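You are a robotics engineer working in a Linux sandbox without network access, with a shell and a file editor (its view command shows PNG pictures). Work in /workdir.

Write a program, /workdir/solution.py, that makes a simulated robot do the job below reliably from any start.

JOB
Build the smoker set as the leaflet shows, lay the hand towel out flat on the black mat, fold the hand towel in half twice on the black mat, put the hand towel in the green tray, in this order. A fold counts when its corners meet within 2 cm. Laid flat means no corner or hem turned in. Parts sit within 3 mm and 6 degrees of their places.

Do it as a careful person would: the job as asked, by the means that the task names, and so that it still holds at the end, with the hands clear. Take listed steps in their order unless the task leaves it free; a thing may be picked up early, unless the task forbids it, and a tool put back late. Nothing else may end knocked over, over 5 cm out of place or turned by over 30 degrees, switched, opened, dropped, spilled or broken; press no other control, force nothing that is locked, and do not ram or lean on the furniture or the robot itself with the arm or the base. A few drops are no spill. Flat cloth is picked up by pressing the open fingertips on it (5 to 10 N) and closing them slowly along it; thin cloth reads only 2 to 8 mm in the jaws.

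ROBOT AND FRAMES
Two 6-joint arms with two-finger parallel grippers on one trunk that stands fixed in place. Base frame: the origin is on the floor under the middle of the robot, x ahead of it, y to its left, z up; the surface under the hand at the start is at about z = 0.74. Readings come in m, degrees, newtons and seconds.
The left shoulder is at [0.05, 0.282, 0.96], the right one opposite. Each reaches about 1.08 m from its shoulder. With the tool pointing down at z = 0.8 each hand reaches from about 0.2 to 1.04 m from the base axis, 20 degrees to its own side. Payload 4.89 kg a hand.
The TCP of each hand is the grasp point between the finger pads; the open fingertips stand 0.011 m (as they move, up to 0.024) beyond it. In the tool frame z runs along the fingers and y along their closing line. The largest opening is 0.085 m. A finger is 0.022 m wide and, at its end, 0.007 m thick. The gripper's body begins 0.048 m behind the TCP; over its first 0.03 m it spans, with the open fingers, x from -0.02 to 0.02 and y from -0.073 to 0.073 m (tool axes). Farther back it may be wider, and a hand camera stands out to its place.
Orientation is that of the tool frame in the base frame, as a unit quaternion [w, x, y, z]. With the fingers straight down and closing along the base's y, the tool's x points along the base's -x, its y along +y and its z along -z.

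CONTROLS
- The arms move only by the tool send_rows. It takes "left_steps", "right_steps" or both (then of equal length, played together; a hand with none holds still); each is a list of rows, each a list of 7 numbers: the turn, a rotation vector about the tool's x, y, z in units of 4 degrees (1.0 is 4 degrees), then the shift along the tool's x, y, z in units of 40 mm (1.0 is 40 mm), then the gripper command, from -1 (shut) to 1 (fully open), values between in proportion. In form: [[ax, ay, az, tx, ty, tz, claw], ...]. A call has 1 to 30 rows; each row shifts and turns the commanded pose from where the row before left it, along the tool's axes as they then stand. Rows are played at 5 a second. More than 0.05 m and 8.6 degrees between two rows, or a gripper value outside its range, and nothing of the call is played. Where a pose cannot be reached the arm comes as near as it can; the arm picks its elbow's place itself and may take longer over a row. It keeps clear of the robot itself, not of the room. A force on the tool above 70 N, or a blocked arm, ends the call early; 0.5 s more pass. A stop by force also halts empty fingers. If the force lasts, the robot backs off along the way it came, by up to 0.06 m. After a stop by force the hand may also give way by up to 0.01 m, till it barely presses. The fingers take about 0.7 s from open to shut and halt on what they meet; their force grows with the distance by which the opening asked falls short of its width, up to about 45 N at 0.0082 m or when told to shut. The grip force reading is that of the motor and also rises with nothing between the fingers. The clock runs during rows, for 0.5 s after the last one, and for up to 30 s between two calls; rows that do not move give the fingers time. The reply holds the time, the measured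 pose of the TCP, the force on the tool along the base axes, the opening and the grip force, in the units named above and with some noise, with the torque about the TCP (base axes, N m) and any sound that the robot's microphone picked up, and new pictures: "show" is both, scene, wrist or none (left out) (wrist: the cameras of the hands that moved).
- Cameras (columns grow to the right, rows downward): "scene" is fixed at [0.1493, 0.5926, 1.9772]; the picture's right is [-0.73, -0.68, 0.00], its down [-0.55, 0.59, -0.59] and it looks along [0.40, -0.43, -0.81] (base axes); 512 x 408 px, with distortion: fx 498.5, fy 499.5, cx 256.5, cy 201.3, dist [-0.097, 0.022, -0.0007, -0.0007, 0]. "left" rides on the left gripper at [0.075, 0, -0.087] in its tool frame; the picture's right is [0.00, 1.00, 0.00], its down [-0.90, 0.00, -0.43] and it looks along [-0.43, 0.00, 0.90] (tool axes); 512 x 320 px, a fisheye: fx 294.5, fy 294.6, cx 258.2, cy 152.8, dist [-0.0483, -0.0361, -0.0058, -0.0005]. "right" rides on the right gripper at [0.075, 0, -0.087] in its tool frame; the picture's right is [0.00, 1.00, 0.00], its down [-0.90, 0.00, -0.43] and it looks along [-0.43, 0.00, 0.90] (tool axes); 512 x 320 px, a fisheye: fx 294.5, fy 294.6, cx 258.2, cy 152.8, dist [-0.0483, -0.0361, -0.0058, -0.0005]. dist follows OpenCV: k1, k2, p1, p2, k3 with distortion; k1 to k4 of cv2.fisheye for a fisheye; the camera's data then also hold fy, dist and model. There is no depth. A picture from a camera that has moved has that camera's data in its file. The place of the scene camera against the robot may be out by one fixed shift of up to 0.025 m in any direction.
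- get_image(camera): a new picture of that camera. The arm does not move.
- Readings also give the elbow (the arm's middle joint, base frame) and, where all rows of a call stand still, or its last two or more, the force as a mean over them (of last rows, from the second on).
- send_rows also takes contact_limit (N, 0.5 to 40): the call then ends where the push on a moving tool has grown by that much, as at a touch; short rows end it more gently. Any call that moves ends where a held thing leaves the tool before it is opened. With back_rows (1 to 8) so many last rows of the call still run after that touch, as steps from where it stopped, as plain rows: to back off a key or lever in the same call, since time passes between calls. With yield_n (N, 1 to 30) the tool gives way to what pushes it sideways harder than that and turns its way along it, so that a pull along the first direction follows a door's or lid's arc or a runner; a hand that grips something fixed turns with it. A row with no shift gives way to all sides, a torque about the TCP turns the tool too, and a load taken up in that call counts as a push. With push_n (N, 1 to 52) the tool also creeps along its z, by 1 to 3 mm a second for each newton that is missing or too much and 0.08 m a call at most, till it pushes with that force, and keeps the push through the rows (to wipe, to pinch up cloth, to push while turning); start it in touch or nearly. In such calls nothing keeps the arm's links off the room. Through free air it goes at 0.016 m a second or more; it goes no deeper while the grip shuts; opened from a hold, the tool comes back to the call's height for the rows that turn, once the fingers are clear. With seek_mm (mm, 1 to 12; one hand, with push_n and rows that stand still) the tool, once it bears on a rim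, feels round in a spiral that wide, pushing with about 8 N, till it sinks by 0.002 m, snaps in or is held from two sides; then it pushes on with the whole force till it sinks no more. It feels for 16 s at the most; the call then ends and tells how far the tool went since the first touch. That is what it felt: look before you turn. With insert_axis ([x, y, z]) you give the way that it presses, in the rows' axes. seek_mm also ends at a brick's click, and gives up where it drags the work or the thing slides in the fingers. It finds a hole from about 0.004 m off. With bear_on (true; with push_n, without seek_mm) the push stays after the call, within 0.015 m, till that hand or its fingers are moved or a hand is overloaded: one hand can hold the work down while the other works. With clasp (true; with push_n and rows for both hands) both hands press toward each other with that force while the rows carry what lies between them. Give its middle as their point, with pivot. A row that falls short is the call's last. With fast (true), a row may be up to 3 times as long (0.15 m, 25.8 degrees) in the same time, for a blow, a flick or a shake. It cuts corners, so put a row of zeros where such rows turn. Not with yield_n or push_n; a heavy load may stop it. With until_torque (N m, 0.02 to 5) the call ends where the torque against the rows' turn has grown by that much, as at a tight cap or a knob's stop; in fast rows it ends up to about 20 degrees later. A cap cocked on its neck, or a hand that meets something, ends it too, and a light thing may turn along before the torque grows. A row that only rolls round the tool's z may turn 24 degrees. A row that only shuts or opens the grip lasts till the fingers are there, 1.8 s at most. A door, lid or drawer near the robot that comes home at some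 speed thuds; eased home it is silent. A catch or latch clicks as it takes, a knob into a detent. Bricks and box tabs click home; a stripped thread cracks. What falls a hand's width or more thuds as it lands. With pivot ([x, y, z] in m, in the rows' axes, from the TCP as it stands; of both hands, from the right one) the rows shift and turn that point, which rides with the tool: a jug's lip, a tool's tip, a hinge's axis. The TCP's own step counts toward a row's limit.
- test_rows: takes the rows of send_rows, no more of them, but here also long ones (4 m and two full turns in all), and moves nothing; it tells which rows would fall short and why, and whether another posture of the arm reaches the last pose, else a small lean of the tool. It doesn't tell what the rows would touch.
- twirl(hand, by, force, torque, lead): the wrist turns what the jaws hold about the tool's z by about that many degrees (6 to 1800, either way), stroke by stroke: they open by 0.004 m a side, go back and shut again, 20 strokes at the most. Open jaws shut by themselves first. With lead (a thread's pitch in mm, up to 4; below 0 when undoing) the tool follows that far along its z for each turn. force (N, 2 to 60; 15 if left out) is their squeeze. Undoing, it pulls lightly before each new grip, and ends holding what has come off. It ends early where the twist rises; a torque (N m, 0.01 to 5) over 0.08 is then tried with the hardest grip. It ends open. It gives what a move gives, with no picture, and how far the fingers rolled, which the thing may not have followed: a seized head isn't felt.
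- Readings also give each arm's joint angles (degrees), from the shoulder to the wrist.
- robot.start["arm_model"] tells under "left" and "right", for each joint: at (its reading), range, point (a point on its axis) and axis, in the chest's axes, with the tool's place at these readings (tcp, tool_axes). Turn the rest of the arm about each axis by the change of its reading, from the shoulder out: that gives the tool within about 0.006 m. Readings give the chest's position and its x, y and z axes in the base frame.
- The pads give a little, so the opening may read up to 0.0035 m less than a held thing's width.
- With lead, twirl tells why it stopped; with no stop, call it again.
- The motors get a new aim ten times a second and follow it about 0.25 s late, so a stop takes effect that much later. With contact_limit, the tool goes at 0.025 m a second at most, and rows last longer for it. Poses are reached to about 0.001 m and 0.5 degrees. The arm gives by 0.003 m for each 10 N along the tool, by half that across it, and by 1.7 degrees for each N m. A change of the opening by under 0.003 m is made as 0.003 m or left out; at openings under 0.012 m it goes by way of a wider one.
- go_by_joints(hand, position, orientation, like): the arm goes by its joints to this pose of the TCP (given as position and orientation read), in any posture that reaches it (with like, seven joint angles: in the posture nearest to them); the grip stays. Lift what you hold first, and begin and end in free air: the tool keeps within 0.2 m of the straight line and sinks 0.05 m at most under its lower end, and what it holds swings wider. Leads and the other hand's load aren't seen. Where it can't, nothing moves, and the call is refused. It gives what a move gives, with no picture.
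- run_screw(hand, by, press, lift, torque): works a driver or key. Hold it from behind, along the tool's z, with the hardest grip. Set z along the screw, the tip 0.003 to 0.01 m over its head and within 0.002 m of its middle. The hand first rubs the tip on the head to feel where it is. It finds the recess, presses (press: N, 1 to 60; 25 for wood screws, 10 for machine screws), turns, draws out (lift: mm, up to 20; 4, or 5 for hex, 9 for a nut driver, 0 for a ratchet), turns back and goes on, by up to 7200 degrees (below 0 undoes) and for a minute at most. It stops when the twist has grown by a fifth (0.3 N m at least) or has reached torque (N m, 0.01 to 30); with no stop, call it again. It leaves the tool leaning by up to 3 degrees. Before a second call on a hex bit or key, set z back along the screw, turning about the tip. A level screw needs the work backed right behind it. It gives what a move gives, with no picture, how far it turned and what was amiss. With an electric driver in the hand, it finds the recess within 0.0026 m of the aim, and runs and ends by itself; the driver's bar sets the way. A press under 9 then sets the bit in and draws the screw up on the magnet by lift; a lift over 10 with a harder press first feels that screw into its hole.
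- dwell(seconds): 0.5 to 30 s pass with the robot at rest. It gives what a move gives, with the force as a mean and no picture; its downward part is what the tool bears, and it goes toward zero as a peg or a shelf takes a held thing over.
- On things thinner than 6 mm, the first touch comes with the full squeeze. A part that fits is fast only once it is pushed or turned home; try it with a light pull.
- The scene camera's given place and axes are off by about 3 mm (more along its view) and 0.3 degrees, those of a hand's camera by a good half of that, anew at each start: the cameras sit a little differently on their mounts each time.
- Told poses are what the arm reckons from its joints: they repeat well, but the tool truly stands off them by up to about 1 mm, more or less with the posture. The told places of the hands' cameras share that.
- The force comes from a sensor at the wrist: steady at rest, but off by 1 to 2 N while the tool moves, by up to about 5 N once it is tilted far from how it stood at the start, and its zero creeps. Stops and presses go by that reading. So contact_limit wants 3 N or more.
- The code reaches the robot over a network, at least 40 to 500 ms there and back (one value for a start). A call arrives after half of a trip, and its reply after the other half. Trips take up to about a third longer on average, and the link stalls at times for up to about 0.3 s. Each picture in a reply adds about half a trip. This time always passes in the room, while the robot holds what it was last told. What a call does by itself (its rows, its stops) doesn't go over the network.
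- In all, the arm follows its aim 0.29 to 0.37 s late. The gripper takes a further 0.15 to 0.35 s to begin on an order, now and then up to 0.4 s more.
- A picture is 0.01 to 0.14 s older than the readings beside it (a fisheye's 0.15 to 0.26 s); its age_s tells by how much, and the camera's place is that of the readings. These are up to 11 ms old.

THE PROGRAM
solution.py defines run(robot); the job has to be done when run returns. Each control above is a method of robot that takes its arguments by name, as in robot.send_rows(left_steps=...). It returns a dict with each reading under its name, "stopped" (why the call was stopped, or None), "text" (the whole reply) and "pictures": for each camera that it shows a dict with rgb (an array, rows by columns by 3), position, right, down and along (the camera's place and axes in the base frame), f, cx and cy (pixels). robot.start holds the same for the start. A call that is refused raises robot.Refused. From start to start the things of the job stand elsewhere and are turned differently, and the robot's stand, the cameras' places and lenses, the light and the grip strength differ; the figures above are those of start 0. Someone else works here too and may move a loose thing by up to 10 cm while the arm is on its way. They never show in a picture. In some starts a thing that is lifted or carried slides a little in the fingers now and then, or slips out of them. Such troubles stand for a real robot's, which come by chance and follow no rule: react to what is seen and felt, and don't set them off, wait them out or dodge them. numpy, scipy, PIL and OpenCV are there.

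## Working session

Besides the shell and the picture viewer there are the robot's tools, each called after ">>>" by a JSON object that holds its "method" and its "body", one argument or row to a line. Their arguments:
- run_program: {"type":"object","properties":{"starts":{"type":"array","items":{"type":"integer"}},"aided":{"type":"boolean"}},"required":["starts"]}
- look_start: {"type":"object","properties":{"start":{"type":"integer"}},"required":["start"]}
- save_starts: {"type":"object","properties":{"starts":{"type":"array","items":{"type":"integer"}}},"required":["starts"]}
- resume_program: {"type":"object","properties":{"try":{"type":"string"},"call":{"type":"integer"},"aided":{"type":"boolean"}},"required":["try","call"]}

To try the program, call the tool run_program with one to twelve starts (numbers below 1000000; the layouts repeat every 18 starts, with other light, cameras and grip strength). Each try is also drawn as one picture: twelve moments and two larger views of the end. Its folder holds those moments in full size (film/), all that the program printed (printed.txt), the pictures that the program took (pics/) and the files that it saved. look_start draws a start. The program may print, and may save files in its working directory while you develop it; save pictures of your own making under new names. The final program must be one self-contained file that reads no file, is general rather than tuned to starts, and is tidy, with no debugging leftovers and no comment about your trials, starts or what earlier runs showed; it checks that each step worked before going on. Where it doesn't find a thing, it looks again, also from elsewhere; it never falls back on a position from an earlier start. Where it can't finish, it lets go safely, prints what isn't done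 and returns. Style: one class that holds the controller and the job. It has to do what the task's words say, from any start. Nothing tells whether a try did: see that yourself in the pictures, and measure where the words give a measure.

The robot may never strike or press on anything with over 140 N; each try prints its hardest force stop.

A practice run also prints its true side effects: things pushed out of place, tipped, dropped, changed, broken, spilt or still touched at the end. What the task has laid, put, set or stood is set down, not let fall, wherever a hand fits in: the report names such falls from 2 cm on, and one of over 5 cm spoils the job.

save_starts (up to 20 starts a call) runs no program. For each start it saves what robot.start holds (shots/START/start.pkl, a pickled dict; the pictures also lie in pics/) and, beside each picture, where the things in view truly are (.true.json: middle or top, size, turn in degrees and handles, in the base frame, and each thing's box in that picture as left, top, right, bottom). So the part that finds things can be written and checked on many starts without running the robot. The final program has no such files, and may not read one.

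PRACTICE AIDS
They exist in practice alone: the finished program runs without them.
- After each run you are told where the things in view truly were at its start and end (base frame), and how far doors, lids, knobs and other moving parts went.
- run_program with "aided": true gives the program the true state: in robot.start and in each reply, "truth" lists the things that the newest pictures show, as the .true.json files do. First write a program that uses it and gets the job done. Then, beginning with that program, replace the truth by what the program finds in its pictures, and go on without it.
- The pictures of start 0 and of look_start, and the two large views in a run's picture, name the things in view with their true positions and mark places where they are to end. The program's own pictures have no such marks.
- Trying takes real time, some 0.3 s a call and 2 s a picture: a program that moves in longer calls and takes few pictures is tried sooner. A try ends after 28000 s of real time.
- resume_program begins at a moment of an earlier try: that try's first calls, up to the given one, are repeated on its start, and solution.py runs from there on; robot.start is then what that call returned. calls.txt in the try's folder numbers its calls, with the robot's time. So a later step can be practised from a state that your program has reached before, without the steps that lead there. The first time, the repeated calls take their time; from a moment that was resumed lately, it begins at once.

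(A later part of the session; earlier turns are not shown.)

```bash
cd /workdir; cat src/30_parts.py src/90_tail.py; cat build.sh
```

```text
    # ------------------------------------------------------------------ finding the board and the parts

    def ground(self, name, place):
        """The height of a loose thing's middle: on the board, on the table, on the mat, or half on each."""
        if name in PARTS and "board" in self.places and self.beside(place, "board") < 0:
            return self.top_of("board")[2]
        inside = -(np.abs(self.in_mat_frame(place)) - MAT / 2).max()
        reach = BOARD[0] / 2 if name == "board" else 0.7 * PARTS[name]["radius"]
        if inside < -reach:
            return self.table
        return self.table + MAT_THICKNESS * min(1.0, reach / max(reach - inside, 1e-6))

    def top_of(self, name):
        return self.places[name][:3] + height_of(name) * UP

    def board_overlap(self):
        """The way along the board that leads off the mat, and how far the board must go that way to be clear of it."""
        board = self.places["board"]
        away = heading(self.mat_yaw - 90 + wrap(board[3] - self.mat_yaw + 90, 180))
        outline = board[:2] + rectangle_edges(BOARD, 0, part=1)[:, 0, :2] @ axes(board[3])
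        return away, next(shift for shift in np.arange(0, 0.8, 0.002)
                          if not within(outline + shift * away, self.mat, self.mat_yaw, MAT).any())

    def seat_of(self, name):
        """Where a part's foot belongs, as (x, y, z, yaw); the tin goes to the robot's right, the dish to its left."""
        board = self.places["board"]
        along = {"tin": 1, "dish": -1}.get(name, 0) * RECESS_SPACING
        yaw = wrap(board[3] + 90, 180) - 90
        under = board if PARTS[name]["on"] == "board" else self.seat_of(PARTS[name]["on"])
        level, (away, overlap) = under[2] + PARTS[name]["seat"], self.board_overlap()
        slope = MAT_THICKNESS / (BOARD[0] - overlap) if 0 < overlap < BOARD[0] / 2 else 0.0
        return np.array([*(board[:2] + along * heading(yaw) + (level - board[2]) * slope * away), level, yaw])

    def follow_board(self):
        """Takes the parts that are in their seats to be there, wherever the board now is."""
        for name in self.seated:
            self.places[name] = self.seat_of(name)

    def least_score(self, name):
        """The edge score that shows a thing to be there; the board's recesses show less once they are filled."""
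        return 0.19 if name == "board" and self.seated else 0.3

    def find_things(self, pictures, names):
        """Searches the table for the board or loose parts, the most distinct first, and notes those it finds."""
        grid = plan_grid(self.on_mat(0.06, -0.33), (0.3, 0.47), 0.0015)
        fields = functools.lru_cache(None)(lambda z: self.edge_field(pictures, grid, self.table + z))
        for name in [*names, *(self.seated if "board" in names else ())]:
            self.places.pop(name, None)
        for base, name in itertools.product((0, BOARD_TOP), SEARCH_ORDER):
            if name not in names or name in self.places or (base and "board" not in self.places):
                continue
            edges, period = edges_of(name), {"board": 180, "stone": 90}.get(name, 0)
            yaws = np.arange(0, period, 3.0 if name == "board" else 10.0) if period else [0.0]
            poses = [pose + [0, 0, base, 0]
                     for pose in self.likely_poses(lambda z: fields(round(z + base, 4)), grid, edges, yaws, 16)]
            fits = [self.fit_outline(pictures, edges, pose, (0.001, 0.001, 0, 1.5 * bool(period)), 3, 2) for pose in poses
                    if self.on_table(pose) and abs(self.ground(name, pose) - pose[2]) < 0.005
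                    and self.clearance(pose[None, :3], ["board"] if base else []) > 0.008]
            pose, score = max(fits, key=lambda fit: fit[1], default=(None, 0))
            if score > self.least_score(name) + 0.03:
                self.places[name] = np.array([*pose[:2], self.ground(name, pose), pose[3]])
                if name == "board":
                    self.follow_board()

    def search(self, names):
        """Looks over the parts' side of the table again for things that aren't where they were."""
        for near, far in ((-0.09, 0.11), (-0.02, 0.18)):
            spots = ((near, -0.27), (near, -0.5), (far, -0.5), (far, -0.27), (far - 0.1, -0.06))
            pictures = [self.look({"right": self.view_pose("right", at(self.on_mat(*spot), self.table), 0.36)})[0]
                        for spot in spots]
            self.find_things(pictures, names)
            if all(name in self.places for name in names):
                return

    def visible_edges(self, name, pictures):
        """The edge samples of a thing that no part hides from any of the cameras."""
        edges, place = edges_of(name), self.places[name]
        points = place[:3] + edges[:, 0] @ turn(UP, place[3]).T
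        hidden = np.zeros(len(edges), bool)
        for picture, other in itertools.product(pictures, PARTS.keys() & self.places.keys() - {name}):
            if (name, other) != ("stone", "glass"):
                rays = points + (picture["position"] - points) * np.linspace(0.01, 0.8, 40)[:, None, None]
                level = (rays[..., 2] > self.places[other][2]) & (rays[..., 2] < self.top_of(other)[2])
                hidden |= (level & (self.beside(rays, other) < 0) & (points[:, 2] < self.top_of(other)[2] - 0.003)).any(0)
        return edges[~hidden] if hidden.mean() < 0.8 else edges

    def measure(self, name, pictures, span=5):
        """Fits a thing closely round the place it is thought to have. True, and the place noted, if it is there."""
        steps = np.array((0.0012, 0.0012, 0, {"board": 0.6, "stone": 3}.get(name, 0)))
        fits = []
        for picture in pictures:
            edges = self.visible_edges(name, [picture])
            place = self.fit_outline([picture], edges, self.places[name], steps, 1, span)[0]
            fits.append(self.fit_outline([picture], edges, place, steps / 2, 3, 2))
        places = np.array([place for place, score in fits if score > self.least_score(name)])
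        if not len(places) or np.ptp(places[:, :2], axis=0).max() > 0.006:
            return False
        self.places[name] = places.mean(0)
        return True

    def look_round(self, name, yaw):
        """Pictures of a part from opposite sides, so that errors in the camera's place cancel."""
        first = self.close_look(self.top_of(name), wrap(yaw, 180) - 180 * np.sign(wrap(yaw, 180) + 1e-6))
        return [first, self.close_look(self.top_of(name), wrap(self.yaw_of(first["tool"][1]) + 180))]

    def calibrate(self):
        """Looks at the board with the wrist turned three ways and corrects the right camera's place on its hand."""
        frames, fits = [], []
        for yaw in (-60, 20, 100):
            picture = self.close_look(self.top_of("board"), yaw, 0.2)
            if not self.measure("board", [picture], 6):
                return False
            frames.append(picture["tool"][1])
            fits.append(self.fit_outline([picture], self.visible_edges("board", [picture]), self.places["board"],
                                         (5e-4, 5e-4, 1e-3, 0.2), 4, 2)[0])
        height = self.places["board"][2]
        system = np.concatenate([np.c_[np.eye(3)[:, :2], -frame] for frame in frames] + [0.05 * np.eye(5)[2:]])
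        values = np.concatenate([fit[:3] - height * UP for fit in fits] + [np.zeros(3)])
        solution = np.linalg.lstsq(system, values, rcond=None)[0]
        if np.abs(system @ solution - values).max() > 0.002:
            return False
        self.mount["right"] += solution[2:]
        self.places["board"] = np.array([*solution[:2], height, np.median([fit[3] for fit in fits])])
        self.follow_board()
        return True

    def locate_board(self):
        """Makes sure of the board's place, searching for it if need be."""
        for _ in range(4):
            if "board" in self.places and self.calibrate():
                return
            self.search(["board", *(name for name in PARTS if name not in self.seated)])
        raise RuntimeError("the slate board was not found")

    def read_tin(self):
        """Looks at the tin's side from all round and notes its turn; its plain red side is its back."""
        place = self.places["tin"]
        radial = heading(np.arange(360.0)).T
        side = at(np.broadcast_to(place[:2] + 0.0207 * radial, (5, 360, 2)), place[2] + np.linspace(0.018, 0.026, 5)[:, None])
        redness, weight = np.zeros((2, 360))
        for yaw in (-120, 0, 120):
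            picture = self.close_look(place[:3] + 0.022 * UP, yaw, 0.2, 42)
            pixels, sight = project(picture, side), picture["position"] - side
            rays = side + sight * np.linspace(0.1, 0.8, 15)[:, None, None, None]
            free = np.all([(self.beside(rays, name) > 0) | (rays[..., 2] > self.top_of(name)[2]) for name in self.seated], (0, 1))
            facing = np.clip((unit(sight)[..., :2] * radial).sum(-1) - 0.1, 0, 1) ** 2
            facing *= free & (sample(picture["clear"], pixels) > 0.99)
            colour = np.log(sample(picture["colour"], pixels) + 4)
            redness += (facing * np.clip((colour[..., 0] - colour[..., 1] - 0.62) / 0.3, -1, 1)).sum(0)
            weight += facing.sum(0)
        plain = ndimage.uniform_filter1d(redness / (weight + 0.02), TIN_PLAIN_SIDE, mode="wrap")
        place[3] = wrap(ndimage.gaussian_filter1d(plain, 3, mode="wrap").argmax() - 90.0)

    # ------------------------------------------------------------------ building the smoker set

    @staticmethod
    def grip_position(name, place, frame):
        """Where the TCP is when the fingers hold a part that stands at a place."""
        part = PARTS[name]
        tips = place[:3] + (part["tips"] + 0.011 * abs(frame[2, 0])) * UP
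        return tips - tip_length(part["width"]) * frame[:, 2]

    def grips_round(self, name, place, lean, gap, skip):
        """For every ten degrees round a part at a place, the tool's axes and the room that they leave."""
        frames = [downward(yaw, lean, yaw) for yaw in place[3] + np.arange(0, 360, 10)]
        rooms = np.full(len(frames), -1.0)
        for index, frame in enumerate(frames):
            position = self.grip_position(name, place, frame)
            if self.reaches("right", position, frame) and self.reaches("right", position + 0.02 * UP, frame):
                room = min(self.hand_clearance(position + rise * UP, frame, gap, skip) for rise in (0, 0.025, 0.05))
                rooms[index] = min(room, 0.02) - abs(self.posture("right", position, frame)[1]) / 100000
        return frames, rooms

    def plan_grip(self, name):
        """The tool's axes for taking a part and for setting it down: with room, turning it right, leaning least."""
        width, seat = PARTS[name]["width"], self.seat_of(name)
        tower = [] if name in ("tin", "dish") else self.seated
        under = [name, "board", *tower] if self.beside(self.places[name], "board") < 0 else [name]
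        tens = np.arange(0, 360, 10)
        unturned = np.abs(wrap(tens[:, None] - tens, PARTS[name].get("period", 10)))
        plans = []
        for lean in (0, 6, -6, 12, -12, 18, 24, 30):
            takes, take_rooms = self.grips_round(name, self.places[name], lean, min(width + 0.018, OPEN), under)
            leaves, leave_rooms = self.grips_round(name, seat, lean, width + 0.012, [name, "board", *tower])
            if name == "stone":
                take_rooms[tens % 90 > 0] = -1
            room = np.minimum.outer(take_rooms, leave_rooms)
            worth = np.where(room > 0.003, 0.5, 0) + room + 0.1 * np.add.outer(take_rooms, leave_rooms) - unturned / 1000
            pair = np.unravel_index(worth.argmax(), worth.shape)
            plans.append((worth[pair], room[pair], takes[pair[0]], leaves[pair[1]]))
            if room[pair] > 0.003 and unturned[pair] == 0:
                break
        _, room, *frames = max(plans, key=lambda plan: plan[0])
        if room < -0.004:
            raise RuntimeError(f"there is no room to handle the {name}")
        return frames

    def take(self, name, frame):
        """Grips a part. Returns its foot and axes in the tool frame, or None."""
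        part, place = PARTS[name], self.places[name]
        position, gap = self.grip_position(name, place, frame), min(part["width"] + 0.018, OPEN)
        above = position + (part["height"] - part["tips"] + 0.008) * UP
        if not self.travel({"right": (*self.within_reach("right", above, frame), gap)}, above[2] - self.table + 0.01, rests=2):
            return None
        there = self.measure(name, [self.snap("right")], 3) and np.linalg.norm(self.places[name][:2] - place[:2]) < 0.003
        self.places[name] = place
        if not there:
            return None
        if self.move({"right": (position, frame)}, step=0.005, contact_limit=5):
            self.move({"right": (position, frame, 0.0), "rows": 4}, {"rows": 4})
        if not self.holds(name):
            self.move({"right": (None, None, gap), "rows": 3}, {"rows": 4}, {"right": (above + 0.02 * UP,)}, step=0.015)
            return None
        position, frame = self.pose("right")
        del self.places[name]
        return frame.T @ (place[:3] - position) * [1, 0, 1], frame.T @ turn(UP, self.yaw_of(frame))

    def holds(self, name):
        return self.gap["right"] == 0 and abs(self.opening("right") - PARTS[name]["width"]) < 0.0045

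    @staticmethod
    def holding(grip, point, yaw):
        """The right hand's pose with the foot of what it holds at a point."""
        foot, upright = grip
        frame = turn(UP, yaw) @ upright.T
        return point[:3] - frame @ foot, frame

    def carry(self, name, grip, place, yaw):
        """Takes a held part to above a place, as low over all things as it may be if it slides in the fingers."""
        part, (foot, upright) = PARTS[name], grip
        headroom = max(0.012, part["height"] - part["tips"] + 0.004)
        rings = [circle_edges(part["radius"] * size, 0.008 - headroom, count=12)[:, 0] for size in (0.4, 1)]
        self.load = foot + np.concatenate(rings) @ upright.T
        start, held = self.pose("right")
        goal, frame = self.holding(grip, at(place, self.table + headroom), yaw)
        start = (at(start, goal[2]), held, 0.0)
        way = [start] + self.waypoints([{"right": (goal, frame)}], 0.015, {"right": start})["right"]
        rises = [next((rise for rise in np.arange(0, 0.25, 0.004)
                       if self.hand_clearance(position + rise * UP, frame, part["width"]) > 0.0079), 0.25)
                 for position, frame, _ in way]
        self.load = self.load[:0]
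        levels = ndimage.maximum_filter1d(rises, 5)
        levels[0] = max(levels[0], self.pose("right")[0][2] + 0.012 - goal[2])
        legs = [{"right": self.within_reach("right", position + level * UP, frame)} for (position, frame, _), level in zip(way, levels)]
        return (self.move({**legs[0], "step": 0.008}, {"rows": 1}, *legs[1:], {"rows": 2}, step=0.02)
                and self.holds(name))

    def slide_of(self, name, grip):
        """How far the camera shows a held part to have slid down between the fingers."""
        picture = self.snap("right")
        (position, frame), (foot, upright) = picture["tool"], grip
        slides = np.arange(-0.002, PARTS[name]["height"] - PARTS[name]["tips"], 0.0005)
        feet = position + (foot - slides[:, None] * upright[:, 2]) @ frame.T
        places = feet[:, None] + np.linspace(-0.002, 0.002, 9)[:, None] * frame[:, 0]
        scores = self.edge_score([picture], edges_of(name), places, frame @ upright).max(1)
        self.note("SLIDE", name, slides[scores.argmax()] * 1000, scores.max(), scores[slides < 0.002].max())
        return slides[scores.argmax()] if scores.max() > max(0.3, scores[slides < 0.002].max() + 0.12) else 0.0

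    def lower(self, name, grip, place, yaw, rim):
        """Lowers a held part past a rim of some height until it stands at a place. True if it got down there."""
        asides, shorts = [np.zeros(2)] + [0.0013 * heading(angle) for angle in range(0, 360, 90)], []
        for aside in asides:
            high, low = ({"right": self.holding(grip, place[:3] + at(aside, rise), yaw)} for rise in (rim + 0.004, -0.005))
            if self.move(high, {"rows": 1}, step=0.005, contact_limit=4):
                self.move(low, step=0.002, contact_limit=4)
            if not self.holds(name):
                return False
            position, frame = self.pose("right")
            short = (position + frame @ grip[0])[2] - place[2]
            self.note("DEPTH", name, aside, short * 1000, rim * 1000, self.state["right_wrist_force"], self.state["right_wrist_torque"])
            if short < 0.003 or short - self.slide_of(name, grip) < 0.003:
                return True
            self.move({"right": (position + 0.004 * UP,)})
            shorts.append(short)
            if len(shorts) == 5:
                deepest = 90 * np.argmin(shorts[1:])
                asides += [0.0026 * heading(deepest + swing) for swing in (0, 50, -50)]
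        return False

    def lower_stone(self, grip, place, yaw):
        """Lowers the stone as deep into the glass as the fingers fit. True if it got there."""
        position, frame = self.holding(grip, place[:3] + STONE_DROP * UP, yaw)
        self.move({"right": (position + 0.05 * UP, frame)}, {"rows": 1}, {"right": (position, frame)}, step=0.004, contact_limit=4)
        return self.pose("right")[0][2] < position[2] + 0.004

    def release(self, name, deep=False):
        """Opens the fingers a little and draws them up off a part; deep in the glass they narrow again first."""
        part = PARTS[name]
        gap, (position, frame) = part["width"] + (0.0045 if deep else 0.013), self.pose("right")
        for rise in np.arange(0, 0.01, 0.002):
            self.move({"right": (position + rise * UP,)}, {"right": (None, None, gap)}, {"rows": 5})
            if self.opening("right") < gap - 0.002:
                self.move({"rows": 4, "right": ()})
            if deep:
                self.move({"right": (None, None, 0.019)}, {"rows": 5})
            if not deep or self.opening("right") < 0.022:
                break
        rise = 0.045 if deep else part["height"] - part["tips"] + 0.012
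        self.move({"right": self.within_reach("right", position + rise * UP, frame)}, step=0.008)

    def set_in(self, name, grip, origin, yaw):
        """Sets a held part in its seat or, failing that, back where it came from. True if it went to its seat."""
        origin_yaw, seat = self.yaw_of(self.pose("right")[1]), self.seat_of(name)
        rim = self.top_of("basket" if name == "lid" else PARTS[name]["on"])[2] - seat[2]
        arrived = self.carry(name, grip, seat, yaw)
        board = self.places["board"]
        if arrived and self.measure("board", [self.snap("right")], 3):
            moved = self.places["board"] - board
            if np.linalg.norm(moved[:2]) < 0.0025 and abs(moved[3]) < 1.5:
                self.places["board"] = board
                if self.lower_stone(grip, seat, yaw) if name == "stone" else self.lower(name, grip, seat, yaw, rim):
                    self.places[name] = seat
                    self.release(name, name == "stone")
                    return True
        if self.holds(name) and self.carry(name, grip, origin, origin_yaw):
            self.lower(name, grip, origin, origin_yaw, 0.0)
        if self.holds(name):
            self.places[name] = origin
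        self.release(name)
        return False

    def sits_right(self, name, tolerance):
        """Looks at a part in its seat from two sides. True if it is there and in the middle of its seat."""
        pictures = self.look_round("glass" if name == "stone" else name, self.places["board"][3])
        if name in ("coaster", "tin", "dish"):
            self.measure("board", pictures, 2)
        if not self.measure(name, pictures, 6):
            del self.places[name]
            return False
        error = self.places[name] - self.seat_of(name)
        self.note("SITS", name, error[:3] * 1000, wrap(error[3], PARTS[name].get("period", 1)))
        return name == "stone" or np.linalg.norm(error[:2]) < tolerance

    def note(self, *_):
        pass

    def place_part(self, name):
        """Finds a part, takes it and sets it in its place, until it is seen to sit there."""
        loose = [other for other in PARTS if other not in self.seated]
        fresh = True
        for attempt in range(7):
            if name not in self.places:
                self.search(loose)
                fresh = True
            if name not in self.places:
                break
            if fresh:
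                if not self.measure(name, self.look_round(name, self.yaw_of(self.plan_grip(name)[0]))):
                    del self.places[name]
                    continue
                if name == "tin" and self.places[name][2] != self.seat_of(name)[2]:
                    self.read_tin()
            origin = self.places[name]
            take, leave = self.plan_grip(name)
            grip = self.take(name, take)
            fresh = grip is None or not self.set_in(name, grip, origin, self.yaw_of(leave))
            if fresh and grip is not None:
                self.locate_board()
                if name not in self.places:
                    self.places[name] = self.seat_of(name)
                    fresh = False
            if not fresh and self.sits_right(name, 0.0022 + 0.0002 * attempt):
                self.seated.append(name)
                return
        raise RuntimeError(f"the {name} could not be set in its place")

    def clear_mat(self):
        """Pushes the finished set off the mat, if it lies on it, with the fingertips against the board's end."""
        for _ in range(3):
            board, (away, distance) = self.places["board"], self.board_overlap()
            if distance < 0.005:
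                return
            frame, gap = downward(bearing(away)), 0.05
            start = at(board[:2] - away * (BOARD[0] / 2 + 0.021), self.table + 0.006 + tip_length(gap))
            self.travel({"right": (start + 0.04 * UP, frame, gap)}, 0.2)
            if self.move({"right": (start,)}, step=0.005, contact_limit=5):
                self.move({"right": (start + at(away, 0) * (distance + 0.014),)}, step=0.004, contact_limit=20)
            end = self.pose("right")[0]
            self.move({"right": (end - at(away, 0) * 0.012,)}, {"right": (end + at(-0.012 * away, 0.04),)}, step=0.012)
            board[:2] += away * max(0, (end - start)[:2] @ away - 0.01)
            board[2] = self.ground("board", board)
            self.follow_board()
            self.locate_board()
        raise RuntimeError("the board could not be moved off the mat")

    def build_smoker(self):
        self.rest("left")
        self.locate_board()
        for name in PARTS:
            self.place_part(name)
        self.clear_mat()

def run(robot):
    Job(robot).run()
#!/bin/bash
cd /workdir; cat src/*.py > main.py
```

```bash
cd /workdir; ./build.sh; cp -r src src_v4; python3 -c "import main; print('ok')"
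```

```text
ok
```

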